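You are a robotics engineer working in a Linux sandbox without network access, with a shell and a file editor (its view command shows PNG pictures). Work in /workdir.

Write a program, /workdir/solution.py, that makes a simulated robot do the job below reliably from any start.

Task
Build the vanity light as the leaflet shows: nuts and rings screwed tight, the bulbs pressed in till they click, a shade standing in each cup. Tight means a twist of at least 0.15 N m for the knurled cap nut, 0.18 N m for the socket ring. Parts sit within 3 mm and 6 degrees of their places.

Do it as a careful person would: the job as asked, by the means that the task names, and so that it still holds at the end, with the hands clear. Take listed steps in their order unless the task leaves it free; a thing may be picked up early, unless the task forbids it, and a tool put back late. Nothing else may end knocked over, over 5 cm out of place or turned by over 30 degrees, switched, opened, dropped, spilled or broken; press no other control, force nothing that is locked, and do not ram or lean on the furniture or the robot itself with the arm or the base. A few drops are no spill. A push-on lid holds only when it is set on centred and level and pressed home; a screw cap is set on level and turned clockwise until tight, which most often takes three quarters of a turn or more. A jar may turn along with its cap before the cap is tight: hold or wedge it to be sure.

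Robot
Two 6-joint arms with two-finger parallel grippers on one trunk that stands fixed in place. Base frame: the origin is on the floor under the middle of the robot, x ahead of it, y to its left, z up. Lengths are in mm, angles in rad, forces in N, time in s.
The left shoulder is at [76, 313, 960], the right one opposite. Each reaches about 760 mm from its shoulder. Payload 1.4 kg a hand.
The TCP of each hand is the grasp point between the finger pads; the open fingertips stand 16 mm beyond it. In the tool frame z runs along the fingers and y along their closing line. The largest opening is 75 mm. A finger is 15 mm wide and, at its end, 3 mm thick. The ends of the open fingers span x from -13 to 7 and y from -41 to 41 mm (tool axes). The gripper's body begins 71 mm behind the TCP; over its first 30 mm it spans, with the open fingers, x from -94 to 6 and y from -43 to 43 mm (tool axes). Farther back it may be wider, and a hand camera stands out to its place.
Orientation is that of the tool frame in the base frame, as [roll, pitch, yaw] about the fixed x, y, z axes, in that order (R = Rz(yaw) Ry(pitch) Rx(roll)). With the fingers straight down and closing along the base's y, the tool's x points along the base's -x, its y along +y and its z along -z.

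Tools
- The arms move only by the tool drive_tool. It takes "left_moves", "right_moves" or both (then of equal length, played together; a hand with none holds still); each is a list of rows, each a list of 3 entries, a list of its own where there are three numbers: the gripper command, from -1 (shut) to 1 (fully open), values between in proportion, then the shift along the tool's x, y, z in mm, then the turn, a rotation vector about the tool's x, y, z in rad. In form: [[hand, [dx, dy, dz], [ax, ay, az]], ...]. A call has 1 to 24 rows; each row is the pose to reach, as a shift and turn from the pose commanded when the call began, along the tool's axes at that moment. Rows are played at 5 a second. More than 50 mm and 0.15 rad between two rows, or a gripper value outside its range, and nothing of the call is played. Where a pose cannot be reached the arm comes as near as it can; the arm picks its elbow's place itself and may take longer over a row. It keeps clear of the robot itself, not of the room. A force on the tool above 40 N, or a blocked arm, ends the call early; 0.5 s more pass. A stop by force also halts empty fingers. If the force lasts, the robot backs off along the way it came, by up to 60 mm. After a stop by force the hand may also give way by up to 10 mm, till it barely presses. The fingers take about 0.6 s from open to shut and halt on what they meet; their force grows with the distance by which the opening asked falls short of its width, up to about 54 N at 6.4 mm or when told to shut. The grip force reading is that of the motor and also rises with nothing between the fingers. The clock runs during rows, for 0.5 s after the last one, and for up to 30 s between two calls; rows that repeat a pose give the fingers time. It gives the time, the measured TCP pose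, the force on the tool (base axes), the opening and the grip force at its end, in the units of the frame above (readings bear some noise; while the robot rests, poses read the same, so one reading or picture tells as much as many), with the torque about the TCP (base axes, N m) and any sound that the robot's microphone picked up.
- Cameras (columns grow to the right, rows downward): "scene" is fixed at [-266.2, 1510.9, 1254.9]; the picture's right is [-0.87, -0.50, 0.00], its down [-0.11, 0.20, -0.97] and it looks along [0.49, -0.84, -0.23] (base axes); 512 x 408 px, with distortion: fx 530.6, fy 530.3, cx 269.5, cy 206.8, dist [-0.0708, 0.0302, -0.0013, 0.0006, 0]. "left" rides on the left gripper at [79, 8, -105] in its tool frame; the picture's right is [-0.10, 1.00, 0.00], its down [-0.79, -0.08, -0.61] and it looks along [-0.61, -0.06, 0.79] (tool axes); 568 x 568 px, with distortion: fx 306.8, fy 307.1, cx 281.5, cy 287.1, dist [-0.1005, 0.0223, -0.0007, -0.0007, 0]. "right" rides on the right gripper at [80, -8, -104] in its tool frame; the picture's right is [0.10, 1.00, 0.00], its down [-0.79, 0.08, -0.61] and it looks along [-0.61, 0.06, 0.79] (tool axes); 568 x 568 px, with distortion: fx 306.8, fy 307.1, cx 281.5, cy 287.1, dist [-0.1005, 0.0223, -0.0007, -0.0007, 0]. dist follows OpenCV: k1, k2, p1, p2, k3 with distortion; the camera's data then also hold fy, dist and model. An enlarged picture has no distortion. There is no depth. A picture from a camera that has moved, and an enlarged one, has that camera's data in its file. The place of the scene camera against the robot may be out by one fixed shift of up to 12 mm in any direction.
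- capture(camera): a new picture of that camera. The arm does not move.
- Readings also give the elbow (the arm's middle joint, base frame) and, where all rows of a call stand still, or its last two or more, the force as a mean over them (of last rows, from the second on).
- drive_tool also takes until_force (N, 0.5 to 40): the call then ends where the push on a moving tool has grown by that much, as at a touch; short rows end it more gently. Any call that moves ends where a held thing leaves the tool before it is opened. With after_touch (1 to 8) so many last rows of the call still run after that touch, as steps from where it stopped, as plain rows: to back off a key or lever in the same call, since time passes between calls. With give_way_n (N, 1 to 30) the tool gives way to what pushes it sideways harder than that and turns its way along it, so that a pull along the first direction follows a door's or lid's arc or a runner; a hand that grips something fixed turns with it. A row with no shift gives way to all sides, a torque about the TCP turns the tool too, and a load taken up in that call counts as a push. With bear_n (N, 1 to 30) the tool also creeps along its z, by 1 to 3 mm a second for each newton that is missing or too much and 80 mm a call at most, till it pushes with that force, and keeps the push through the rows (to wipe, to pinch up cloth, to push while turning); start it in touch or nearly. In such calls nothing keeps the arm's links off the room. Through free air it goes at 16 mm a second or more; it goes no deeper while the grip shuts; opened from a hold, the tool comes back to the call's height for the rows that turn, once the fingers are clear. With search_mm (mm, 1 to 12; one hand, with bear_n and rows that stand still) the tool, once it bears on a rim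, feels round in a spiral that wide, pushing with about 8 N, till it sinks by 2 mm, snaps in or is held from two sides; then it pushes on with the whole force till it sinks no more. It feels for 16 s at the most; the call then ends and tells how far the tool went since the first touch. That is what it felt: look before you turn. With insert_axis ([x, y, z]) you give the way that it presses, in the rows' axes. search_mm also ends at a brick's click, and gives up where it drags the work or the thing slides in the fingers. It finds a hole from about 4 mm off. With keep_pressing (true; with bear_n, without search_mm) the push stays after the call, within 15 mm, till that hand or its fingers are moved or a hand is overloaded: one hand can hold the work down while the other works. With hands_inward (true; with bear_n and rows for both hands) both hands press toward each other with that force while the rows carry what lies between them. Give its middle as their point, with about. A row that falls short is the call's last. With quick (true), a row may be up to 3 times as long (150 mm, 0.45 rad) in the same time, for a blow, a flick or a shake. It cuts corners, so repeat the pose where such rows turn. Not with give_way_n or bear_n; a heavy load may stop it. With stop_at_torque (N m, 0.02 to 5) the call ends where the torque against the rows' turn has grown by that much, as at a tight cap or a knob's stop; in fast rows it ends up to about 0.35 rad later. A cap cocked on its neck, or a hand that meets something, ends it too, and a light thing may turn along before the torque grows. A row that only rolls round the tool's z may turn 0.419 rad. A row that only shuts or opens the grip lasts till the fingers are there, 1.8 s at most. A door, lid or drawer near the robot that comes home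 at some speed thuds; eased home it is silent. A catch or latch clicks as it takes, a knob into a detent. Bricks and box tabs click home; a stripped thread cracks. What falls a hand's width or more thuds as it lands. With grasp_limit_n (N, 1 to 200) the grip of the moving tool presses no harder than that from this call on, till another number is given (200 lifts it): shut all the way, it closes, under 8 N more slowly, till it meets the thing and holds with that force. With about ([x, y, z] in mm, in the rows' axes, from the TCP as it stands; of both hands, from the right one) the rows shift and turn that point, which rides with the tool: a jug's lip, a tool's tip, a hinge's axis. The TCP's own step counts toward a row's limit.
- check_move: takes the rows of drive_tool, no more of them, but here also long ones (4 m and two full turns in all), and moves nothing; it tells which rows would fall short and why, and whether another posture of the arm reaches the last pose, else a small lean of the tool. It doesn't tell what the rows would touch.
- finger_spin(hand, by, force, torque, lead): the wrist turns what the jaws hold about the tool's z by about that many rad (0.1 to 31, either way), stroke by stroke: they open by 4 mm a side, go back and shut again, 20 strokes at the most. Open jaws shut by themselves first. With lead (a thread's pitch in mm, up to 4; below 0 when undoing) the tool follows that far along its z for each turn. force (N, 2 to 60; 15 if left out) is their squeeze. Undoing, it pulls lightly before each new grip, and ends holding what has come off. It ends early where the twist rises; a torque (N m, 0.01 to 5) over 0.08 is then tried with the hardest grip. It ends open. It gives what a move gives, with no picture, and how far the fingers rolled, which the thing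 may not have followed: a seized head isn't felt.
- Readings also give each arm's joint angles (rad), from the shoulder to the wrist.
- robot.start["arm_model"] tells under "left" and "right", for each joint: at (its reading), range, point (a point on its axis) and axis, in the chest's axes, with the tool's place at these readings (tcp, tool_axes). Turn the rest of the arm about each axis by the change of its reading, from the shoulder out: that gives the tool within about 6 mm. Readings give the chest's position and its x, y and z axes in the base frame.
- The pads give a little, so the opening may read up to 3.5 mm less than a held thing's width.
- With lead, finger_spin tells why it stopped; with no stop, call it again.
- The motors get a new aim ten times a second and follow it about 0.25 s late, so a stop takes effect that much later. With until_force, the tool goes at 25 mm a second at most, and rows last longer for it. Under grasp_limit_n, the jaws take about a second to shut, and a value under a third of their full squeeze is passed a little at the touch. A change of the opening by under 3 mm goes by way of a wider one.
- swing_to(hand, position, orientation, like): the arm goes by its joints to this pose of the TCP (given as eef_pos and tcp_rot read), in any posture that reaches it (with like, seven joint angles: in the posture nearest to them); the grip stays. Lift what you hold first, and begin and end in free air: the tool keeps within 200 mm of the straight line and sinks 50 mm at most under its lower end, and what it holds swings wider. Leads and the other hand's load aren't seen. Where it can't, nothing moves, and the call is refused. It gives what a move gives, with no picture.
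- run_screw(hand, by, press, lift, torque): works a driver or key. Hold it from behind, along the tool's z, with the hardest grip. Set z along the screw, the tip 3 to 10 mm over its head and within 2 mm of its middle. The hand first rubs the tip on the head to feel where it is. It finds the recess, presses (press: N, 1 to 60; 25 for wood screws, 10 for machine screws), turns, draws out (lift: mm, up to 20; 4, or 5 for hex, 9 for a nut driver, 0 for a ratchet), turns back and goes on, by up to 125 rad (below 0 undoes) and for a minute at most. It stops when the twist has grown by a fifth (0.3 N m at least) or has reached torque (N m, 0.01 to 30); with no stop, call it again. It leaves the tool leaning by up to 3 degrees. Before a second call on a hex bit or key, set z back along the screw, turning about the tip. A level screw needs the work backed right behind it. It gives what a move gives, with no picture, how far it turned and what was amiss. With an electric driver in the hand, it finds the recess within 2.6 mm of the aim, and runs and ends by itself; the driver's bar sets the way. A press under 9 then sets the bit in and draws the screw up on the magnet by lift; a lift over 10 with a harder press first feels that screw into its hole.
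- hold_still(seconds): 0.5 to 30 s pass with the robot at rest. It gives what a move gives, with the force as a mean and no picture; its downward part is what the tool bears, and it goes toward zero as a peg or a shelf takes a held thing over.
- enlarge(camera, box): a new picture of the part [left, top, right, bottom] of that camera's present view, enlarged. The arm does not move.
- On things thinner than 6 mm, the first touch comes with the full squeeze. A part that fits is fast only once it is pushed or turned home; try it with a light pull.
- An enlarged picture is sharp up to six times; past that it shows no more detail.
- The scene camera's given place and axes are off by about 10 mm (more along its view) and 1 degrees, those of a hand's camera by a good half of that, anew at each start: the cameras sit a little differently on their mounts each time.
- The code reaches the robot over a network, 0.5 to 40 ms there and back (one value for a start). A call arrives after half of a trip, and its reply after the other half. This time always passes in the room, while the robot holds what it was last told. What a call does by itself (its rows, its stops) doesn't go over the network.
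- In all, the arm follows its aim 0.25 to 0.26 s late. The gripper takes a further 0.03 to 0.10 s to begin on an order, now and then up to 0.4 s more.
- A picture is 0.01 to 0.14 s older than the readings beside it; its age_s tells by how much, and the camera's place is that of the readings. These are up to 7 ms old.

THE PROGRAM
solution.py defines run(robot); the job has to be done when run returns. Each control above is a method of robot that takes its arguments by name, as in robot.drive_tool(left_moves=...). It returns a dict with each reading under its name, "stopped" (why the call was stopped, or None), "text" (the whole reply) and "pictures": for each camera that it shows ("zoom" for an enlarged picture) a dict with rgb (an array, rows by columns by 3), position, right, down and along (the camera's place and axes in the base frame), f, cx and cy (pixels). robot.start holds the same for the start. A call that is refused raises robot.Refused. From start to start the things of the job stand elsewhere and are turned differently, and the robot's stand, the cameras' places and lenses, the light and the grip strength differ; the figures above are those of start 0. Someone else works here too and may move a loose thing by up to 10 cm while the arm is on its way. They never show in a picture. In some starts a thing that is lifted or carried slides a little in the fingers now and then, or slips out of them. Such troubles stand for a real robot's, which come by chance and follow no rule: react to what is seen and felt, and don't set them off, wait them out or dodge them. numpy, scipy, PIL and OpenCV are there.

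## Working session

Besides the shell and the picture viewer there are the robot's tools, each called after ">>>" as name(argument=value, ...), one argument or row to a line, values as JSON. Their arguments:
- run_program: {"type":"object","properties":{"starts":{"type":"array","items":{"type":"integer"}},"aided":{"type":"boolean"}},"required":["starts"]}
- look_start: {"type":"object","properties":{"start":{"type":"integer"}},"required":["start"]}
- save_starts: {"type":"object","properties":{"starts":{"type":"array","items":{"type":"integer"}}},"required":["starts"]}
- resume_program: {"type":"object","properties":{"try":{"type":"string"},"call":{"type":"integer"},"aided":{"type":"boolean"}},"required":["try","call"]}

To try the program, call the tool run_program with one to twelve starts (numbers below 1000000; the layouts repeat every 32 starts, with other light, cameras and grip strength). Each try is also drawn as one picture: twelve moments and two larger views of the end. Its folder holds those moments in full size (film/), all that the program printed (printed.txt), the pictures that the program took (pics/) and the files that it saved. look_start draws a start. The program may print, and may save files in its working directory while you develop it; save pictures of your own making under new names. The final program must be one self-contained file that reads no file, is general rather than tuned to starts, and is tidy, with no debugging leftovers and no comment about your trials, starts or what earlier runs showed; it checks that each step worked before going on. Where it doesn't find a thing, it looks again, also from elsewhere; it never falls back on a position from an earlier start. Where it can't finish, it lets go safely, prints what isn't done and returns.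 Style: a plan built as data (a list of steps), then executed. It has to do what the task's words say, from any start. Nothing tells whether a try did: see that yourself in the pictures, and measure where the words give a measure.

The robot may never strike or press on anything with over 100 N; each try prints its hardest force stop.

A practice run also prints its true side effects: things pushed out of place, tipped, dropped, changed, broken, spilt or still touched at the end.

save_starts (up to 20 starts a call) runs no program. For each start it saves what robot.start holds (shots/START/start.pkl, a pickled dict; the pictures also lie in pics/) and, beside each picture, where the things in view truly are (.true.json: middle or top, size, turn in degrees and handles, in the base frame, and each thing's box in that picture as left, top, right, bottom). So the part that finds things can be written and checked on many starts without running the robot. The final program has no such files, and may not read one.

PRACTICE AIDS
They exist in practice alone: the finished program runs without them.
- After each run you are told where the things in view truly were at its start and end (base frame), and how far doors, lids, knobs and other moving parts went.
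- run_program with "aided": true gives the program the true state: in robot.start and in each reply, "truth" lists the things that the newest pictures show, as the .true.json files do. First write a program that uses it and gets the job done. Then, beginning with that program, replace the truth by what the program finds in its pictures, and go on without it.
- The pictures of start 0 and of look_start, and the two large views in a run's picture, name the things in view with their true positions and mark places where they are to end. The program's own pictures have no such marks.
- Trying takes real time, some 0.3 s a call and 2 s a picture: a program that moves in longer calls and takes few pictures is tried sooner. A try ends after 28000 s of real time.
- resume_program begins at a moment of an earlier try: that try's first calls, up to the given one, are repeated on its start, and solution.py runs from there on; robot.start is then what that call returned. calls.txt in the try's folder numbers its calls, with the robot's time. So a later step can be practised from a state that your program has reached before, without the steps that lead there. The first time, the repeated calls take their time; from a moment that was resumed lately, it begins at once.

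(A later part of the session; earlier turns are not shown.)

```bash
cd /workdir/dev; cat src/a_geometry.py src/b_shapes.py
```

```text
"""Builds the three-lamp vanity light.

The hand cameras find the parts by the outlines of their known shapes. One
Kalman filter holds the poses of all things together with the errors of both
arms, so every picture also calibrates the robot. The job itself is the list
PLAN at the end. Lengths are in mm, angles in rad, forces in N.
"""
from collections import Counter, namedtuple
from itertools import permutations

import cv2
import numpy as np
from scipy.spatial import ConvexHull
from scipy.spatial.distance import cdist
from scipy.spatial.transform import Rotation

cv2.setNumThreads(1)

TABLE_HEIGHT = 740.0
AHEAD, LEFT, UP = np.eye(3)


class Trouble(Exception):
    """A step did not go as planned; it may work when tried again."""


class Slip(Trouble):
    """What the fingers held has moved in them or left them."""


# --------------------------------------------------------------------------
# Poses and twists
# --------------------------------------------------------------------------

def turn(vector):
    """Rotation matrices of rotation vectors."""
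    vector = np.array(vector, float)
    matrices = Rotation.from_rotvec(vector.reshape(-1, 3)).as_matrix()
    return matrices.reshape(vector.shape[:-1] + (3, 3))


def about(axis, angle):
    return turn(np.multiply.outer(angle, axis))


def pose(position=(0, 0, 0), rotation=np.eye(3)):
    count = np.broadcast_shapes(np.shape(position)[:-1], np.shape(rotation)[:-2])
    result = np.zeros(count + (4, 4))
    result[..., :3, :3] = rotation
    result[..., :3, 3] = position
    result[..., 3, 3] = 1
    return result


def inverse(frame):
    rotation = np.swapaxes(frame[..., :3, :3], -1, -2)
    return pose(-(rotation @ frame[..., :3, 3:])[..., 0], rotation)


def carry(frame, points):
    """Points of a frame (or of a stack of frames) in its parent's axes."""
    moved = points @ np.swapaxes(frame[..., :3, :3], -1, -2)
    return moved + (frame[:3, 3] if frame.ndim == 2 else frame[..., None, :3, 3])


def shifted(frame, shift):
    return pose(shift) @ frame


def twisted(twist):
    """The pose reached by a shift and a rotation vector."""
    return pose(twist[..., :3], turn(twist[..., 3:]))


def twist_of(frame):
    return np.r_[frame[:3, 3], Rotation.from_matrix(frame[:3, :3]).as_rotvec()]


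def difference(wanted, actual):
    """The shift and the rotation vector, in the parent's axes, from one pose to another."""
    return twist_of(pose(wanted[:3, 3] - actual[:3, 3], wanted[:3, :3] @ actual[:3, :3].T))


def adjoint(frame):
    """Maps twists in a frame's axes to twists in its parent's axes."""
    rotation = frame[:3, :3]
    result = np.zeros((6, 6))
    result[:3, :3] = result[3:, 3:] = rotation
    result[:3, 3:] = np.cross(frame[:3, 3], rotation.T).T
    return result


def length(vectors):
    return np.sqrt(np.einsum('...i,...i', vectors, vectors))


def unit(vectors):
    return vectors / (length(vectors)[..., None] + 1e-12)


def tool_axes(heading, tilt, lean=0.0):
    """Fingers down, tilted outward along the heading, then leant to a side."""
    return about(UP, heading) @ about(AHEAD, lean) @ about(-LEFT, tilt) @ np.diag([-1.0, 1.0, -1.0])


# --------------------------------------------------------------------------
# Arm geometry. Joints: base yaw, shoulder, elbow, wrist pitch, swing, roll.
# --------------------------------------------------------------------------

SHOULDER_OUT, UPPER_ARM, FOREARM, WRIST_DROP = 20.0, 264.0, np.array([245.0, 0.0, 60.0]), 74.0
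WRIST_TO_TCP = np.array([44.0, 0.0, 166.3])
STRAIGHT_ELBOW = -np.arctan2(FOREARM[0], FOREARM[2])
JOINT_LOW = np.array([-1.9, -1.45, STRAIGHT_ELBOW + 0.16, -3.04, -1.47, -2.0])
JOINT_HIGH = np.array([1.9, 1.95, 1.35, -0.1, 1.47, 2.0])
DOWNWARD = np.diag([-1.0, 1.0, -1.0])


def chain(joints):
    """Tool pose and each joint's point and axis, seen from the arm's mount."""
    q = np.moveaxis(np.asarray(joints), -1, 0)
    plane = about(UP, q[0])
    upper, fore, wrist = plane @ about(LEFT, np.cumsum(q[1:4], 0))
    swung = wrist @ about(AHEAD, q[4])
    axes = swung @ about(UP, q[5]) @ DOWNWARD
    shoulder = plane[..., 0] * SHOULDER_OUT
    elbow = shoulder + upper[..., 2] * UPPER_ARM
    knuckle = elbow + fore @ FOREARM
    centre = knuckle - wrist[..., 2] * WRIST_DROP
    points = np.stack([0 * shoulder, shoulder, elbow, knuckle, centre, centre], -2)
    hinges = np.stack([plane[..., 2]] + [plane[..., 1]] * 3 + [wrist[..., 0], swung[..., 2]], -2)
    return pose(centre + axes @ WRIST_TO_TCP, axes), points, hinges


def joint_twists(joints):
    """The tool's twist for a unit turn of each joint, seen from the mount."""
    _, points, hinges = chain(joints)
    return np.vstack([np.cross(points, hinges).T, hinges.T])


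def joints_for(tool):
    """Joints for tool poses seen from the mount; out of reach, the elbow is straight."""
    axes = tool[..., :3, :3]
    centre = tool[..., :3, 3] - axes @ WRIST_TO_TCP
    yaw = np.arctan2(centre[..., 1], centre[..., 0])
    wrist = about(UP, -yaw) @ axes @ DOWNWARD
    pitch = np.arctan2(wrist[..., 0, 2], wrist[..., 2, 2])
    swing = -np.arcsin(np.clip(wrist[..., 1, 2], -1, 1))
    roll = np.arctan2(wrist[..., 1, 0], wrist[..., 1, 1])
    out = length(centre[..., :2]) - SHOULDER_OUT + WRIST_DROP * np.sin(pitch)
    up = centre[..., 2] + WRIST_DROP * np.cos(pitch)
    fore = length(FOREARM)
    bend = np.arccos(np.clip((out ** 2 + up ** 2 - UPPER_ARM ** 2 - fore ** 2) / (2 * UPPER_ARM * fore), -1, 1))
    shoulder = np.arctan2(out, up) - np.arctan2(fore * np.sin(bend), UPPER_ARM + fore * np.cos(bend))
    elbow = bend + STRAIGHT_ELBOW
    return np.stack([yaw, shoulder, elbow, pitch - shoulder - elbow, swing, roll], -1)


def joint_room(joints):
    """How far the joints are from the nearest limit; negative beyond it."""
    return np.minimum(joints - JOINT_LOW, JOINT_HIGH - joints).min(-1)


def gravity_torques(joints):
    """The torques (N m) that the arm's own weight puts on its joints."""
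    tool, points, hinges = chain(joints)
    hand = tool[..., :3, 3] + tool[..., :3, :3] @ [-35.0, 0.0, -110.0]
    links = [(1, 1.2, points[..., 1:3, :].mean(-2)), (2, 1.0, points[..., 2:4, :].mean(-2)),
             (3, 0.4, points[..., 3:5, :].mean(-2)), (5, 1.0, hand)]
    torques = 0
    for last_joint, mass, centre in links:
        moments = np.cross(centre[..., None, :] - points, -0.00981 * mass * UP)
        torques = torques + (moments * hinges).sum(-1) * (np.arange(6) <= last_joint)
    return torques


# --------------------------------------------------------------------------
# Shapes: solids for clearance and for what hides what, edges for the cameras
# --------------------------------------------------------------------------

SKIN = 0.4  # an edge point is not hidden by the solid that it lies on
CIRCLE = about(UP, np.linspace(0, 2 * np.pi, 32, endpoint=False))[:, :2, 0]


class Tube:
    """An upright cylinder, hollow if it has a bore."""

    def __init__(self, radius, low, high, bore=-np.inf, at=(0, 0)):
        self.radius, self.low, self.high, self.bore, self.at = radius, low, high, bore, np.array(at)
        self.corners = np.array([(*spoke, z) for spoke in radius * CIRCLE[::2] + at for z in (low, high)])

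    def distance(self, points):
        radial = length(points[..., :2] - self.at)
        side = np.maximum(radial - self.radius, self.bore - radial)
        end = np.maximum(points[..., 2] - self.high, self.low - points[..., 2])
        return np.hypot(np.maximum(side, 0), np.maximum(end, 0)) + np.minimum(np.maximum(side, end), 0)

    def hides(self, points, eye):
        sight = eye - points + 1e-9
        ends = (np.array([[self.low + SKIN], [self.high - SKIN]]) - points[:, 2]) / sight[:, 2]
        enter, leave = np.maximum(ends.min(0), 0), np.minimum(ends.max(0), 1)
        start, way = points[:, :2] - self.at, sight[:, :2]
        nearest = np.clip(-(start * way).sum(1) / (way * way).sum(1), enter, leave)
        radial = length(start + np.array([enter, leave, nearest])[..., None] * way)
        return (enter < leave) & (radial[2] < self.radius - SKIN) & (radial.max(0) > self.bore + SKIN)


class Hull:
    """The convex solid around some corners."""

    def __init__(self, corners):
        planes = np.unique(ConvexHull(corners).equations.round(5) + 0.0, axis=0)
        self.normals, self.offsets, self.corners = planes[:, :3], planes[:, 3], np.array(corners)

    def distance(self, points):
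        outside = points @ self.normals.T + self.offsets
        return length(np.maximum(outside, 0)) + np.minimum(outside.max(-1), 0)

    def hides(self, points, eye):
        closing = (eye - points) @ self.normals.T + 1e-9
        crossing = -(points @ self.normals.T + self.offsets + SKIN) / closing
        return np.where(closing < 0, crossing, 0).max(1).clip(0) < np.where(closing > 0, crossing, 1).min(1).clip(None, 1)


def corners_of(low, high):
    return np.stack(np.meshgrid(*zip(low, high), indexing='ij'), -1).reshape(8, 3).astype(float)


class Shape:
    """A body made of solids, with sample points on the edges that it shows."""

    def __init__(self):
        self.solids = []
        self.points = np.zeros((0, 3))
        self.tangents = np.zeros((0, 3))
        self.walls = np.zeros((0, 4))  # points on the axes of round walls, and their radii
        self.domes = []

    def edge(self, points, tangents):
        self.points = np.vstack([self.points, points])
        self.tangents = np.vstack([self.tangents, np.broadcast_to(tangents, points.shape)])
        return self

    def line(self, start, end, count):
        way = np.subtract(end, start, dtype=float)
        return self.edge(start + np.outer((np.arange(count) + 0.5) / count, way), unit(way))

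    def circle(self, radius, z, x=0, count=32):
        spokes = about(UP, (np.arange(count) + 0.5) * 2 * np.pi / count)
        return self.edge(spokes[..., 0] * radius + [x, 0, z], spokes[..., 1])

    def wall(self, radius, low, high, x=0, count=10):
        heights = low + (high - low) * (np.arange(count) + 0.5) / count
        self.walls = np.vstack([self.walls, [(x, 0, z, radius) for z in heights]])
        return self

    def dome(self, radius, low, rise):
        self.domes.append((low * UP, np.array([radius, radius, rise])))
        return self.solid(Tube(radius * 0.7, low - 1, low + rise * 0.72))

    def solid(self, solid):
        self.solids.append(solid)
        return self

    def tube(self, radius, bore, height):
        self.circle(radius, height).circle(bore, height).circle(radius, 0).wall(radius, 0, height)
        return self.solid(Tube(radius, 0, height, bore))

    def box(self, half_x, half_y, low, high, counts):
        corners = corners_of((-half_x, -half_y, low), (half_x, half_y, high))
        for step, count in zip((4, 2, 1), counts):
            for i in range(8):
                if not i & step:
                    self.line(corners[i], corners[i + step], count)
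        return self.solid(Hull(corners))

    def edges(self, eye):
        """Points and tangents of the edges and outlines, as seen from the eye."""
        centres, radius = self.walls[:, :3], self.walls[:, 3:]
        sight = eye - centres
        half_angle = np.arccos(np.minimum(radius[:, 0] / length(sight[:, :2]), 1))
        points, tangents = [self.points], [self.tangents]
        for side in (1, -1):
            angle = np.arctan2(sight[:, 1], sight[:, 0]) + side * half_angle
            points.append(centres + radius * np.c_[np.cos(angle), np.sin(angle), 0 * angle])
            tangents.append(0 * centres + UP)
        for centre, radii in self.domes:
            sight = (eye - centre) / radii
            first = unit(np.cross(sight, UP))
            spokes = CIRCLE @ [first, unit(np.cross(sight, first))]
            rim = sight / (sight @ sight) + spokes * np.sqrt(max(1 - 1 / (sight @ sight), 0))
            points.append((centre + rim * radii)[rim[:, 2] > 0])
            tangents.append(unit(np.cross(sight, spokes) * radii)[rim[:, 2] > 0])
        return np.vstack(points), np.vstack(tangents)

    def skin(self):
        """Points all over the shape's outside."""
        return np.vstack([self.points] + [self.edges(1e4 * way)[0][len(self.points):] for way in (AHEAD, LEFT)])

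    def bounds(self):
        """Middle and radius of a ball around the shape."""
        skin = self.skin()
        middle = (skin.min(0) + skin.max(0)) / 2
        return middle, length(np.vstack([skin] + [solid.corners for solid in self.solids]) - middle).max()

    def distance(self, points):
        return np.min([solid.distance(points) for solid in self.solids], 0)

    def hides(self, points, eye):
        return np.any([solid.hides(points, eye) for solid in self.solids], 0)


SOCKETS, STUDS = (-110.0, 0.0, 110.0), (-55.0, 55.0)
PAN_TOP, STUD_TOP, SOCKET_TOP = 29.1, 49.5, 91.4
BAR_THICKNESS, SLEEVE_HEIGHT, CUP_FLOOR, TONGUE = 8.8, 19.7, 3.8, 12.3


def base_shape():
    base = Shape().box(182, 34, 0, 11.4, (36, 10, 2)).box(159.7, 24.45, 11.4, PAN_TOP, (36, 8, 3))
    for x in SOCKETS:
        base.solid(Tube(10.45, PAN_TOP, SOCKET_TOP, at=(x, 0)))
        base.wall(10.4, PAN_TOP, 57, x, 8).wall(10.45, 81, SOCKET_TOP, x, 6)
        base.circle(10.45, SOCKET_TOP, x).circle(10.45, 81, x, 20)
        for side in (-1, 1):
            base.line((x - 6.2, side * 2.7, SOCKET_TOP), (x + 6.2, side * 2.7, SOCKET_TOP), 4)
            base.line((x + side * 6.2, -2.7, SOCKET_TOP), (x + side * 6.2, 2.7, SOCKET_TOP), 2)
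    for x in STUDS:
        base.solid(Tube(2.85, PAN_TOP, STUD_TOP, at=(x, 0))).wall(2.85, PAN_TOP, STUD_TOP, x, 8)
    return base


def bar_shape():
    bar = Shape().box(165, 28, 0, BAR_THICKNESS, (36, 10, 2))
    for x in SOCKETS:
        bar.circle(11.2, BAR_THICKNESS, x)
    for x in STUDS:
        bar.circle(3.8, BAR_THICKNESS, x, 10)
    return bar


def bulb_shape():
    bulb = Shape().box(6.3, 2.2, 0, TONGUE, (6, 3, 7)).solid(Tube(7.8, TONGUE, 45.9))
    bulb.circle(7.86, TONGUE, count=20).circle(7.7, 21, count=20).wall(7.86, TONGUE, 21, count=4)
    return bulb.wall(7.64, 21, 45.9).dome(7.64, 45.9, 7.4)


def table_shape():
    """The table top; its origin is the middle of the near edge."""
    table = Shape().solid(Hull(corners_of((0, -340, -45), (900, 340, 0))))
    return table.line((0, -330, 0), (0, 330, 0), 120).line((0, 340, 0), (500, 340, 0), 30).line(
        (0, -340, 0), (500, -340, 0), 30)


def leaflet_shape(side):
    """One half of the leaflet on its stand; its origin is the lower corner."""
    profile = [(0, 0), (150, 280), (450, 280), (450, 0)]
    half = Shape().solid(Hull([(x, y, z) for x, z in profile for y in (0, -side * 240)]))
    return half.line((0, 0, 0), (107, 0, 200), 40).line((0, 0, 1), (0, -side * 80, 1), 24)


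def fingers_shape():
    """The outline of the open fingers as their own camera sees it, in tool axes."""
    fingers = Shape()
    corners = np.array([(-36.2, 0, -26), (-16, 0, 4.6), (-5.5, 0, 16), (7, 0, 16), (7, 2.3, 16), (7, 7.1, -10.6), (7, 13.3, -26)])
    for side in (-1, 1):
        outline = (corners + 37.5 * LEFT) * [1, side, 1]
        for start, end, count in zip(outline, outline[1:], (14, 6, 4, 1, 16, 8)):
            fingers.line(start, end, count)
    return fingers.solid(Tube(1, -80, -79))


SHAPES = {
    'fingers': fingers_shape(),
    'base': base_shape(),
    'table': table_shape(),
    'left leaflet': leaflet_shape(1),
    'right leaflet': leaflet_shape(-1),
    'rack': Shape().box(78, 14.9, 0, 12.8, (24, 8, 3)),
    'bar': bar_shape(),
    'nut': Shape().circle(9.9, 0).circle(11.15, 1.5).wall(11.3, 1.5, 14.1).solid(Tube(11.3, 1.5, 14.1)).dome(10.7, 14.1, 5.2),
    'sleeve': Shape().tube(14.9, 11.26, SLEEVE_HEIGHT),
    'cup': Shape().tube(28.45, 26.3, 15.85).circle(11.3, CUP_FLOOR).solid(Tube(28, 0, CUP_FLOOR, 11.3)),
    'ring': Shape().tube(16.15, 10.83, 25.6),
    'bulb': bulb_shape(),
    'shade': Shape().tube(24.54, 20.8, 84.6),
}
FOOT_RADIUS = {'nut': 11.4, 'sleeve': 14.9, 'cup': 28.5, 'ring': 16.2, 'bulb': 7.9, 'shade': 24.6}
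BOUNDS = {kind: shape.bounds() for kind, shape in SHAPES.items()}

# A finger in tool axes, level by level: z, x of its back edge, thickness.
FINGER = np.array([(16, -5, 3), (11, -10, 3.6), (5, -15, 4.8), (-2, -22, 6.6), (-10, -29, 9), (-19, -37, 12),
                   (-29, -45, 16), (-40, -59, 21), (-52, -88, 25), (-64, -95, 25)], float)
FINGER_FRONT = 7.0
PINCH = np.array([-1.0, 0.0, 8.0])  # where the axis of a held part crosses the pads
FULL_OPENING = 75.0


def hand_balls():
    """Balls that fill a hand: x, y, z, radius, and the side of the finger they move with."""
    balls = []
    for z, back, thickness in FINGER:
        along = np.linspace(back, FINGER_FRONT, int((FINGER_FRONT - back) / 14) + 3)
        for side in (-1, 1):
            balls += [(x, side * thickness, z, 0, side) for x in along]
            balls += [(x, 0, z, 0, side) for x in (back, FINGER_FRONT)]
    balls += [(x, y, -83, 15, 0) for x in np.linspace(-82, -6, 5) for y in np.linspace(-31, 31, 4)]
    balls += [(-44, 0, z, 35, 0) for z in (-110, -140, -170)]
    balls += [(x, 0, -112, 7, 0) for x in (0, 15, 30, 45, 60)]
    return np.array(balls + [(81, 0, -108, 20, 0)], float)


HAND_BALLS = hand_balls()
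SPARE_ROOM = np.clip(-HAND_BALLS[:, 2] / 25, 0, 3)  # the hand is known best at its fingertips


def hand_shape(opening):
    """The solids of a hand that can block a camera's view."""
    hand = Shape().solid(Hull(corners_of((-97, -46, -100), (9, 46, -62)))).solid(Tube(36, -240, -90, at=(-44, 0)))
    for side in (-1, 1):
        hand.solid(Hull([(x, side * (opening / 2 + y), z + 1.5) for z, back, thickness in FINGER[[0, 7, 9]]
                         for x in (back - 2, FINGER_FRONT + 2) for y in (0.5, thickness + 2)]))
    return hand


# Balls along the forearm and wrist: their shares of the six joints' points, and the radius.
LINK_BALLS = np.array([(0, 0, 1 - share, share, 0, 0, 42) for share in np.linspace(0, 1, 6)]
                      + [(0, 0, 0, 0.5, 0.5, 0, 45), (0, 0, 0, 0, 1, 0, 45)])
BULKY_HAND = np.array([(-44, 0, -135, 55), (-75, 0, -65, 80), (-20, 0, -60, 75), (-5, 0, -5, 60), (75, 0, -105, 40)])
```

```bash
cd /workdir/dev; cat src/e_arm.py
```

```text
# --------------------------------------------------------------------------
# One arm: where it truly is, and how to move it in spite of its friction
# --------------------------------------------------------------------------

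OFFSET_SPREAD = np.array([0.015, 0.015, 0.015, 0.04, 0.04, 0.04])
SAG_SPREAD = np.array([0.001, 0.002, 0.002, 0.007, 0.007, 0.007])  # rad per N m
WOBBLE_SPREAD = np.array([0.0011, 0.0013, 0.0016, 0.002, 0.002, 0.002])  # play and reading noise
FRICTION_LAG = np.array([4.5, 24, 16, 15, 11, 11]) / 1000  # how far a moving joint trails its aim
RESTING_LAG = np.array([0, -3, -3, 0, 0, 0]) / 1000
STIFFNESS = np.array([80, 80, 80, 10, 10, 10])  # N m per rad
SHOULDER = np.array([0, 1, 0, 0, 0, 0]) * 0.1
SMOOTH_JOINTS = np.array([1, 0, 0, 1, 1, 1]) * 0.1  # the shoulder and the elbow stick and then jump
WEIGHTS = {'bar': 1.8, 'shade': 0.8}
DRAGGING_PUSH = 2.3
ROW_SHIFT, ROW_TURN, ROWS_PER_CALL = 48.0, 0.145, 24


def spaced(waypoints, pace):
    """Joints along a path, one set a row, at most `pace` mm apart and slower at both ends."""
    waypoints = np.array(waypoints)
    fine = np.vstack([waypoints[:1]] + [np.linspace(a, b, 9)[1:] for a, b in zip(waypoints, waypoints[1:])])
    travel = np.r_[0, np.cumsum(row_sizes(fine) + 1e-9)]
    rows = int(travel[-1] / pace) + 2
    speed = np.minimum(1, np.minimum(np.arange(rows) + 1, rows - np.arange(rows)) / 2)
    marks = np.cumsum(speed) / speed.sum() * travel[-1]
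    return np.array([np.interp(marks, travel, column) for column in fine.T]).T


def row_sizes(path):
    """The tool's steps along a path of joints; a turn counts like the shift that takes as long."""
    tools = chain(path)[0]
    steps = inverse(tools[:-1]) @ tools[1:]
    turns = Rotation.from_matrix(steps[:, :3, :3]).magnitude()
    return np.maximum(length(steps[:, :3, 3]), turns * ROW_SHIFT / ROW_TURN)


class Arm:
    """`joints` are as read and `aim` as commanded; `pose` is the tool's believed true pose."""

    def __init__(self, robot, side, belief):
        self.robot, self.side, self.belief = robot, side, belief
        self.sign = 1 if side == 'left' else -1
        self.given_mount = pose((60, 300 * self.sign, 960))
        self.mount = Frame(belief, self.given_mount, (12, 7, 7, 0.01, 0.014, 0.003))
        self.block = belief.enrol(self, 18)
        self.errors = np.zeros((3, 6))  # offset, sag and wobble of each joint
        belief.renew(self.block, np.diag(np.r_[OFFSET_SPREAD, SAG_SPREAD, WOBBLE_SPREAD] ** 2))
        self.joints, self.opening = self.read_joints(robot.start), robot.start[side + '_grip_width']
        self.aim, self.grip = self.joints, FULL_OPENING
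        self.held, self.partner, self.calibrated, self.clicked = None, None, False, False
        picture = robot.start['pictures'][side]
        axes = Rotation.from_matrix(np.c_[picture['right'], picture['down'], picture['along']]).as_matrix()
        lens = self.pose() @ inverse(self.given_pose(self.joints)) @ pose(picture['position'], axes)
        self.wide = View(picture, self)
        self.camera = Frame(belief, lens, (4, 4, 10, 0.006, 0.006, 0.006), self, lens)

    # Where the arm is

    def given_pose(self, joints):
        return self.given_mount @ chain(joints)[0]

    def true_joints(self, joints):
        offset, sag, wobble = self.errors
        return joints + offset + sag * gravity_torques(joints) + wobble

    def pose(self, joints=None):
        return self.mount.pose() @ chain(self.true_joints(self.joints if joints is None else joints))[0]

    def solve(self, tool):
        """The joint readings at which the tool truly has this pose."""
        true = joints_for(inverse(self.mount.pose()) @ tool)
        guess = 2 * true - self.true_joints(true)
        return guess + true - self.true_joints(guess)

    def bulk(self, joints):
        """Centres and radii of a few large balls that hold the whole arm."""
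        tool, points, _ = chain(self.true_joints(joints))
        centres = np.concatenate([LINK_BALLS[:, :6] @ points, carry(tool, BULKY_HAND[:, :3])], -2)
        return carry(self.mount.pose(), centres), np.r_[LINK_BALLS[:, 6], BULKY_HAND[:, 3]]

    def balls(self, joints, opening, load=None):
        """Centres and radii of many small balls that fill the arm and its load."""
        tool, points, _ = chain(self.true_joints(joints))
        load = np.zeros((0, 3)) if load is None else load
        hand = np.vstack([HAND_BALLS[:, :3] + np.outer(HAND_BALLS[:, 4], LEFT) * opening / 2, load])
        centres = np.concatenate([LINK_BALLS[:, :6] @ points, carry(tool, hand)], -2)
        radii = np.r_[LINK_BALLS[:, 6], HAND_BALLS[:, 3] + SPARE_ROOM, np.zeros(len(load))]
        return carry(self.mount.pose(), centres), radii

    def twists(self, joints):
        return adjoint(self.mount.pose()) @ joint_twists(self.true_joints(joints))

    def trimmed(self, riding, wanted, tolerances, leeway):
        """Joints that bring a frame riding on the tool near a pose; each joint moves only by about its leeway."""
        joints = self.joints
        for _ in range(3):
            at = self.pose(joints) @ riding
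            slopes = adjoint(pose(-at[:3, 3])) @ self.twists(joints) / np.c_[tolerances]
            gone = slopes @ (joints - self.joints) + difference(wanted, at) / tolerances
            slopes = slopes * leeway
            joints = self.joints + leeway * np.linalg.solve(slopes.T @ slopes + np.eye(6), slopes.T @ gone)
        return joints

    def sensitivity(self):
        result, twists = self.mount.sensitivity(), self.twists(self.joints)
        result[:, self.block] += np.hstack([twists, twists * gravity_torques(self.joints), twists])
        return result

    def absorb(self, step):
        self.errors += step.reshape(3, 6)

    def read_joints(self, reply):
        """The joints that fit both the angle readings and the pose reading."""
        angles = np.array(reply[self.side + '_joint angles'])[[0, 1, 3, 4, 5, 6]]
        joints = (angles - np.array([0, 0, 1, 1, 1, 0]) * np.pi / 2) * [-self.sign, 1, 1, 1, self.sign, self.sign]
        axes = Rotation.from_euler('xyz', reply[self.side + '_tcp_rot']).as_matrix()
        tool, scale = chain(joints)[0], np.repeat([0.003, 1], 3)
        miss = twist_of(inverse(self.given_mount @ tool) @ pose(reply[self.side + '_eef_pos'], axes)) * scale
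        slopes = scale[:, None] * (adjoint(inverse(tool)) @ joint_twists(joints))
        return joints + np.linalg.solve(slopes.T @ slopes + np.eye(6), slopes.T @ miss)

    def assume(self, joints, opening):
        """Takes the arm to be at these joints; the farther it went, the more its wobble changed."""
        moved = length(joints - self.joints)
        keep = np.exp(-moved / 0.3 - min(40 * moved, 0.16))
        self.belief.renew(slice(self.block.stop - 6, self.block.stop), np.diag(WOBBLE_SPREAD ** 2), keep)
        self.errors[2] *= keep
        self.joints, self.opening = joints, opening

    def note(self, reply):
        self.assume(self.read_joints(reply), reply[self.side + '_grip_width'])
        self.reply = reply

    # How it moves

    def rows(self, aims, grips):
        """The rows of drive_tool that lead from the present aim through these."""
        steps = [twist_of(step) for step in inverse(chain(self.aim)[0]) @ chain(aims)[0]]
        return [[2 * grip / FULL_OPENING - 1, step[:3].tolist(), step[3:].tolist()] for grip, step in zip(grips, steps)]

    def drive(self, aims, grips=None, **options):
        """Commands these joints and openings, a row each; by default the grip stays."""
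        rows = np.c_[np.vstack([self.aim, aims]), np.r_[self.grip, [self.grip] * len(aims) if grips is None else grips]]
        rows[:, 2] = np.maximum(rows[:, 2], STRAIGHT_ELBOW + 0.05)
        while (long := np.flatnonzero(row_sizes(rows[:, :6]) > ROW_SHIFT)).size:
            rows = np.insert(rows, long + 1, (rows[long] + rows[long + 1]) / 2, 0)
        for some in np.array_split(rows[1:], (len(rows) - 2) // ROWS_PER_CALL + 1):
            reply = self.robot.drive_tool(**{self.side + '_moves': self.rows(some[:, :6], some[:, 6])}, **options)
            self.note(reply)
            self.partner.note(reply)
            self.aim, self.grip = some[-1, :6], some[-1, 6]
            self.clicked |= 'click' in reply['text']
            if reply['stopped'] or 'out of reach' in reply['text']:
                self.aim = self.joints
                if 'left the tool' in reply['text']:
                    raise Slip(f'the {self.side} hand lost its hold')
                raise Trouble(f'the {self.side} arm was stopped: {reply["stopped"] or "out of reach"}')

    def lead(self, joints, force):
        """How far the aim has to lie beyond these joints to bear the load and press with a force."""
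        if not self.held:
            return RESTING_LAG
        slopes = self.slopes(self.held.anchor[:3, 3], joints)
        return RESTING_LAG + (force + WEIGHTS.get(self.held.kind, 0.2) * UP) @ slopes / 1000 / STIFFNESS

    def aims(self, path, force=0.0):
        """The aims that make the readings follow these joints: each moving joint is led by its friction lag."""
        at, way, aims = self.joints, np.zeros(6), []
        for joints in path:
            moving = np.abs(joints - at) > 0.0005
            way, at = np.where(moving, np.sign(joints - at), way), np.where(moving, joints, at)
            aims.append(joints + way * FRICTION_LAG + self.lead(joints, force))
        return aims

    def follow(self, path, force=0.0, rest=1):
        aims = self.aims(path, force)
        self.drive(aims + aims[-1:] * rest)

    def go(self, waypoints, pace=36.0, **options):
        self.follow(spaced([self.joints] + list(waypoints), pace), **options)

    def glide(self, tool, pace=10.0, rest=2, **options):
        """Goes straight to a tool pose."""
        start = self.pose()
        step = twist_of(inverse(start) @ tool)
        self.go(self.solve(start @ twisted(np.outer(np.linspace(0, 1, 5)[1:], step))), pace, rest=rest, **options)

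    def steady(self, joints):
        """Shakes the smooth joints free of their friction, ever less, so that they come to rest as asked."""
        joints = np.where(SMOOTH_JOINTS, joints, self.joints)
        shake = np.outer(np.r_[np.linspace(2.0, 0.7, 14) * np.resize([1, 1, -1, -1], 14), 0], FRICTION_LAG * (SMOOTH_JOINTS > 0))
        self.drive(joints + self.lead(joints, 0) + shake)

    def slopes(self, point, joints):
        """How a point that rides on the tool moves with each joint."""
        return (adjoint(pose(-carry(self.pose(joints), point))) @ self.twists(joints))[:3]

    def shoulder_turn(self, depth, joints=None):
        """The change of the joints by which the shoulder alone lowers the tool."""
        return -depth / self.slopes(PINCH, self.joints if joints is None else joints)[2, 1] * (SHOULDER > 0)

    def before_sinking(self, tool, depth):
        joints = self.solve(tool)
        return self.pose(joints - self.shoulder_turn(depth, joints))

    def sink(self, depth):
        self.follow(self.joints + np.outer(np.linspace(0, 1, 4)[1:], self.shoulder_turn(depth)))

    def drag(self, start, way, distance):
        """Sets the carried part down at a posture and slides it along a level way, pushing lightly and shaking."""
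        slopes = self.slopes(self.held.anchor[:3, 3], start)
        self.steady(start)
        landed = start + self.lead(start, 0) + FRICTION_LAG * (SHOULDER > 0)
        pushing = start + self.lead(start, -DRAGGING_PUSH * UP) + FRICTION_LAG * (SHOULDER > 0)
        onward = np.linalg.pinv(slopes * [1, 1, 0, 1, 0, 0]) @ way
        sway = FRICTION_LAG * [1.6, 0, 0, 0, 1.6 * np.sign(slopes[:, 0] @ slopes[:, 4]), 1.3]
        sliding = pushing + np.outer(np.linspace(0, distance, 17), onward) + np.outer(np.resize([1, 1, -1, -1], 17), sway)
        self.drive(np.vstack([np.linspace(self.aim, landed, 5)[1:], np.linspace(landed, pushing, 4)[1:], sliding]))

    def wriggle(self, joints, force=0.0):
        """Goes to a posture and pushes down there, while the wrist shakes the carried part free of friction and ledges."""
        share = np.minimum(np.arange(1, 13) / 8, 1)
        lag = np.sign((joints - self.joints).round(3)) * FRICTION_LAG * (SMOOTH_JOINTS == 0)
        lag[1] = FRICTION_LAG[1] if force else lag[1]
        lead = self.lead(joints, -force * UP) + lag
        shake = np.outer([1.6, 1.6, -1.6, -1.6] * 2 + [1.2, -1.2, 0, 0], FRICTION_LAG * (SMOOTH_JOINTS > 0))
        leads = lead + np.outer(np.maximum(1 - 2 * share, 0), self.aim - self.joints - lead)
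        self.drive(self.joints + np.outer(share, joints - self.joints) + leads + shake)

    def twist(self):
        """The torque that resists a clockwise turn, seen from above, with the joints' friction in it."""
        return self.reply[self.side + '_wrist_torque'][2]

    def turn_shut(self, path, opening):
        """Shuts the fingers and follows a path; returns the twist at its end, endless if they slipped."""
        aims = [self.aim] + self.aims(spaced(path, 46))
        try:
            self.drive(aims + aims[-1:], [opening] * (len(aims) + 1), grasp_limit_n=200)
        except Slip:
            return np.inf
        return self.twist()

    def release(self, opening, path=()):
        """Stops pushing, opens the fingers and then follows a path."""
        for _ in range(3):
            aims = self.aims([self.joints, self.joints, *path])
            try:
                return self.drive(aims, [self.grip] + [min(opening, FULL_OPENING)] * (len(aims) - 1))
            except Slip:
                self.grip = min(opening, FULL_OPENING)

    def set_grip(self, opening, force=None):
        self.grip = float(np.clip(opening, 0, FULL_OPENING))
        self.drive([self.aim], **({'grasp_limit_n': force} if force else {}))

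    # What it sees

    def picture(self):
        return View(self.robot.capture(camera=self.side)['pictures'][self.side], self)

    def close_up(self, point, span):
        """An enlarged picture of `span` mm around a point."""
        seen, wide = carry(inverse(self.camera.pose()), point), self.wide
        half = np.clip(wide.focal[0] * span / 2 / length(seen), wide.size[0] / 12, wide.size[0] / 2 - 1)
        middle = np.clip(wide.project(seen), half, wide.size - half)
        box = np.r_[middle - half, middle + half].round().tolist()
        return View(self.robot.enlarge(camera=self.side, box=box)['pictures']['zoom'], self)
```

```bash
cd /workdir/dev; cat src/h_planning.py
```

```text
# --------------------------------------------------------------------------
# Planning: how to hold a part, from where to look, and which way to go
# --------------------------------------------------------------------------

Handling = namedtuple('Handling', 'width heights squeeze')
Fit = namedtuple('Fit', 'clear mouth rest seat slant short')
Choice = namedtuple('Choice', 'cost arm grasp')

# The width between the pads, how high over the part's foot the fingertips may end, and the grip force.
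HANDLING = {
    'bar': Handling(56.0, (2.5,), 50),
    'nut': Handling(22.8, (3.0,), 35),
    'sleeve': Handling(29.8, (3.5,), 35),
    'cup': Handling(56.9, (3.0,), 35),
    'ring': Handling(32.3, (8.0, 15.5), 35),
    'bulb': Handling(15.3, (22.0, 30.0), 20),
    'shade': Handling(49.1, (48.0, 62.0), 20),
}
# The height of a part's foot on the base: clear of all, where it meets its mouth, where it comes to rest, and at the end.
# Then its slant at the mouth, and how far short of it it is set down (beyond it, if it goes in and not over).
FITS = {
    'bar': Fit(SOCKET_TOP, SOCKET_TOP, 29.8, 29.8, 0.1, 3.5),
    'nut': Fit(STUD_TOP, STUD_TOP, 45.0, 38.7, 0.18, 3.5),
    'sleeve': Fit(SOCKET_TOP, SOCKET_TOP, 38.7, 38.7, 0.14, 3.5),
    'cup': Fit(SOCKET_TOP, SOCKET_TOP, 58.5, 58.5, 0.14, 3.5),
    'ring': Fit(SOCKET_TOP, SOCKET_TOP, 67.0, 62.3, 0.14, 3.5),
    'bulb': Fit(SOCKET_TOP, SOCKET_TOP, 79.1, 79.1, 0.16, -3.0),
    'shade': Fit(133.0, 74.4, 62.3, 62.3, 0.06, -1.5),
}
SCREWING_HEIGHT = {'nut': 5.0, 'ring': 16.5}  # of the fingertips over the seat
STROKE_STEP = 0.08
HEADINGS = np.arange(36) * np.pi / 18
LEAST_GAP, HOVER = 4.0, 40.0
DETOUR = 12.0  # what it costs to set a part down and take it anew


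def opening_for(kind):
    return min(HANDLING[kind].width + 16, FULL_OPENING)


def fingertip_drop(tilt):
    """How far the fingertips reach below the pinch."""
    corners = np.array([(FINGER_FRONT, 0, FINGER[0, 0]), (FINGER[0, 1], 0, FINGER[0, 0])]) - PINCH
    return -(tool_axes(0, tilt)[..., 2, :] @ corners.T).min(-1)


def grasps_of(kind):
    """Tool poses in a part's axes, a row for each way to hold it and a column for each heading, and the rows' costs."""
    if kind == 'bar':
        along, tilt, lean = grid(np.arange(-60, 61, 20), np.arange(0, 0.7, 0.2), np.arange(-4, 5) * 0.13)
        height = HANDLING[kind].heights[0] + fingertip_drop(tilt) - 30 * np.abs(np.tan(lean))
        grasps = pose(np.c_[along, 0 * along, height], tool_axes(0, tilt, lean)) @ pose(-PINCH)
        return pose(rotation=about(UP, HEADINGS[::18])) @ grasps[:, None], (along / 30) ** 2 + tilt + 12 * np.abs(lean)
    tilt, tip, back = grid(np.arange(-0.9, 1.25, 0.15), HANDLING[kind].heights, (0, 5) if kind == 'bulb' else (0,))
    height = tip + fingertip_drop(tilt)
    grasps = pose(np.outer(height, UP), tool_axes(0, tilt)) @ pose(-PINCH - np.outer(back, UP))
    costs = (tilt - 0.3) ** 2 + 0.02 * (tip - tip.min()) + back
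    return pose(rotation=about(UP, HEADINGS)) @ grasps[:, None], costs


GRASPS = {kind: grasps_of(kind) for kind in HANDLING}


def raised(tool, height):
    """A tool moved up by this much, but square to its closing line."""
    across = tool[..., :3, 1]
    return shifted(tool, height * unit(UP - across * across[..., 2:]))


def from_above(tools):
    return [raised(tools, height) for height in (0, HOVER / 2, HOVER)]


def strain(joints):
    """How awkward a posture is; endless beyond the joints' limits."""
    room = np.minimum(joints - JOINT_LOW, JOINT_HIGH - joints)
    cost = (np.exp(-room / [0.1, 0.1, 0.25, 0.1, 0.15, 0.1]) * [2, 2, 4, 2, 2, 2]).sum(-1)
    return np.where(room.min(-1) > 0, cost + 0.3 * joints[..., 4] ** 2 + 0.1 * joints[..., 5] ** 2, np.inf)


def spins_of(kind):
    """The turns about its own axis that leave a part looking the same."""
    return pose(rotation=about(UP, HEADINGS[::18 if kind in ('bar', 'bulb') else 1]))


def load_of(arm):
    """Points of what an arm carries, in its tool's axes."""
    return carry(arm.held.anchor, arm.held.shape.skin()[::2]) if arm.held else None


class Planner:
    def __init__(self, scene):
        self.scene = scene

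    def costs(self, arm, stages, opening, least=LEAST_GAP):
        """The cost of each of some tool poses that are given stage by stage."""
        joints = arm.solve(np.array(stages))
        costs = strain(joints).max(0)
        gaps = np.full(costs.shape, FAR_ENOUGH)
        for stage in joints:
            left = np.isfinite(costs) & (gaps > least)
            if left.any():
                gaps[left] = np.minimum(gaps[left], self.scene.clearance(arm, stage[left], opening, company=False))
        return np.where(gaps > least, costs + 0.5 * np.maximum(LEAST_GAP + 2 - gaps, 0), np.inf)

    def grasp_costs(self, kind, where, stages=from_above):
        """For each arm and grasp, the cost of holding a part at this pose."""
        tools = where @ GRASPS[kind][0]
        level = np.abs(tools[..., 2, 1]) < (1 if kind == 'bar' else 0.1)
        costs = np.full((2,) + level.shape, np.inf)
        for i, arm in enumerate(self.scene.arms):
            costs[i, level] = self.costs(arm, stages(tools[level]), opening_for(kind))
        return costs

    def placement(self, kind, x):
        """The lowest pose at which a part has to be held for its place, and the tool's stages on the way there."""
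        fit = FITS[kind]
        lowest = fit.rest + (8 if kind == 'bar' else 0)
        slant = pose(PINCH, about(-LEFT, 0 if kind == 'bar' else fit.slant)) @ pose(-PINCH)

        def stages(tools):
            rises = np.linspace(0, fit.clear + 12 - lowest, 4)
            return [shifted(tools, rise * UP) for rise in rises] + [shifted(tools, (fit.mouth - lowest) * UP) @ slant]
        return self.scene.base.pose() @ pose((x, 0, lowest)), stages

    def match(self, kind, picking, placing):
        """The best arm and grasp for both ends of a carry."""
        grasps, costs = GRASPS[kind]
        shifts = range(0, grasps.shape[1], grasps.shape[1] // len(spins_of(kind)))
        totals = costs[:, None] + picking + 1.5 * np.min([np.roll(placing, shift, -1) for shift in shifts], 0)
        side, row, column = np.unravel_index(totals.argmin(), totals.shape)
        return Choice(totals.min(), self.scene.arms[side], grasps[row, column])

    def choose(self, kind, places):
        """The part for the first of these places, so that the others are served well too, and how to take it."""
        parts = [part for part in self.scene.loose() if part.kind == kind]
        if not parts:
            raise Trouble(f'no {kind} is in sight')
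        picking = {part: self.grasp_costs(kind, part.pose()) for part in parts}
        placing = [self.grasp_costs(kind, *self.placement(kind, x)) for x in places[:len(parts)]]
        direct = {part: [self.match(kind, picking[part], costs) for costs in placing] for part in parts}
        part = min(permutations(parts, len(placing)), key=lambda order: sum(
            min(direct[part][i].cost, DETOUR if np.isfinite(picking[part]).any() else 9 * DETOUR / (i + 1))
            for i, part in enumerate(order)))[0]
        options = [direct[part][0]]
        if options[0].cost > DETOUR:
            for _, there, onward in self.stopovers(part, placing[0]):
                first = self.match(kind, picking[part], there)
                options.append(first._replace(cost=first.cost + onward + DETOUR / 2))
        best = min(options, key=lambda option: option.cost)
        if not np.isfinite(best.cost):
            raise Trouble(f'the {kind} cannot be brought to its place')
        return part, best

    def spots(self, kind):
        """A few free places on the table where a part can stand; the bar's jut out over the edge."""
        if kind == 'bar':
            ahead, aside, yaws = grid([14, 40, 70], np.arange(-100, 101, 25), [np.pi / 2])
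        else:
            ahead, aside, yaws = grid(np.arange(45, 220, 25), np.arange(-300, 301, 25), [0])
        places = self.scene.table.pose() @ pose(np.c_[ahead, aside, 0 * ahead], about(UP, yaws))
        room = self.scene.room_at(carry(places, SHAPES[kind].skin()[::4])).min(1)
        merit = np.minimum(room, 60) - 0.15 * length(places[:, :2, 3] - [400, 0]) - 0.5 * ahead * (kind == 'bar')
        room[places[:, 0, 3] < 265] = 0
        chosen = []
        for i in np.argsort(-merit):
            if room[i] > 8 and len(chosen) < 8 and all(length(places[i, :3, 3] - other[:3, 3]) > 45 for other in chosen):
                chosen.append(places[i])
        turns = HEADINGS[:18:6] if kind == 'bulb' else [0]
        return [place @ pose(rotation=about(UP, yaw)) for place in chosen for yaw in turns]

    def stopovers(self, part, placing):
        """Free places, each with the grasp costs there and the cost of the carry from there to the base."""
        self.scene.things.remove(part)
        options = [(spot, self.grasp_costs(part.kind, spot)) for spot in self.spots(part.kind)]
        self.scene.things.append(part)
        return [(spot, there, self.match(part.kind, there, placing).cost) for spot, there in options]

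    def best_spin(self, arm, where, stages=from_above):
        """The cost and the best turn about its axis for bringing the carried part to a pose."""
        spins = spins_of(arm.held.kind)
        costs = self.costs(arm, stages(where @ spins @ inverse(arm.held.anchor)), opening_for(arm.held.kind), 2.0)
        return costs.min(), spins[costs.argmin()]

    def stroke(self, kind, x):
        """The arm and the tool poses on the base, in clockwise order, of a long clear stroke round a threaded part."""
        tilts, headings = np.arange(-0.15, 1.25, 0.1)[:, None], np.pi / 2 - np.arange(-30, 31) * STROKE_STEP
        heights = FITS[kind].seat + SCREWING_HEIGHT[kind] + fingertip_drop(tilts)
        tools = pose(x * AHEAD + heights[..., None] * UP, tool_axes(headings, tilts)) @ pose(-PINCH)
        options = []
        for arm in self.scene.arms:
            costs = self.costs(arm, [self.scene.base.pose() @ tools], HANDLING[kind].width + 10, 2.5)
            reach = self.costs(arm, from_above(self.scene.base.pose() @ tools[:, ::2]), HANDLING[kind].width + 10, 2.5)
            for count in range(2, 13):
                worst = np.lib.stride_tricks.sliding_window_view(costs, 2 * count + 1, 1).max(2)[:, ::2]
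                totals = 25 / count + 0.5 * worst + 0.2 * reach[:, :worst.shape[1]]
                row, first = np.unravel_index(totals.argmin(), totals.shape)
                options.append((totals.min(), arm, tools[row, 2 * first:2 * (first + count) + 1]))
        cost, arm, tools = min(options, key=lambda option: option[0])
        if not np.isfinite(cost):
            raise Trouble(f'there is no room to turn the {kind}')
        return arm, tools

    def viewpoint(self, arm, target, heading, slant, distance, lowest):
        """Joints from which the camera looks at a point about as asked, or None."""
        swing, dip, stretch = grid(np.linspace(-0.6, 0.6, 9), np.linspace(-0.3, 0.45, 6), np.linspace(-0.2, 0.4, 5))
        axes = tool_axes(heading + swing, slant + dip - 0.21)
        eyes = target - (distance * (1 + stretch))[:, None] * tool_axes(heading + swing, slant + dip)[..., 2]
        tools = pose(eyes - axes @ arm.camera.anchor[:3, 3], axes)
        joints = arm.solve(tools)
        costs = swing ** 2 + 2 * dip ** 2 + 4 * stretch ** 2 + 0.05 * strain(joints)
        order = [i for i in np.argsort(costs) if np.isfinite(costs[i]) and tools[i, 2, 3] > lowest]
        for some in np.array_split(order, len(order) // 20 + 1) if order else ():
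            good = self.scene.clearance(arm, joints[some], FULL_OPENING) > 25
            if good.any():
                return joints[some[good.argmax()]]
        return None

    @staticmethod
    def drawn_back(arm, joints, height, back):
        """The postures of an arm that rises to a height and then comes nearer to its mount."""
        tool = arm.pose(joints)
        tool = shifted(tool, max(height - tool[2, 3], 0) * UP)
        inward = unit((arm.mount.pose() - tool)[:3, 3] * [1, 1, 0])
        postures = arm.solve(shifted(tool, np.outer([0, back], inward)))
        return list(np.clip(postures, np.minimum(JOINT_LOW, joints), np.maximum(JOINT_HIGH, joints)))

    def way(self, arm, target):
        """The shortest clear path of a few simple ones, or None."""
        paths = [[arm.joints, target]]
        for height, back, forth in zip(*grid(TABLE_HEIGHT + np.array([0, 90, 130, 180, 240, 310]), *[(0, 70, 160)] * 2)):
            paths.append([arm.joints] + self.drawn_back(arm, arm.joints, height, back)
                         + self.drawn_back(arm, target, height, forth)[::-1] + [target])
        opening, load = max(arm.opening, 10), load_of(arm)
        ends = self.scene.clearance(arm, np.array([arm.joints, target]), opening, load)
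        for path in sorted(paths, key=lambda path: row_sizes(np.array(path)).sum()):
            samples = spaced(path, 14)
            gone = np.cumsum(row_sizes(np.vstack([arm.joints, samples])))
            needed = np.minimum(20, np.minimum(ends[0] + 0.1 * gone, ends[1] + 0.1 * (gone[-1] - gone)) - 4)
            if all((self.scene.clearance(arm, samples[first::3], opening, load) > needed[first::3]).all()
                   for first in range(min(3, len(samples)))):
                return path[1:]
        return None
```

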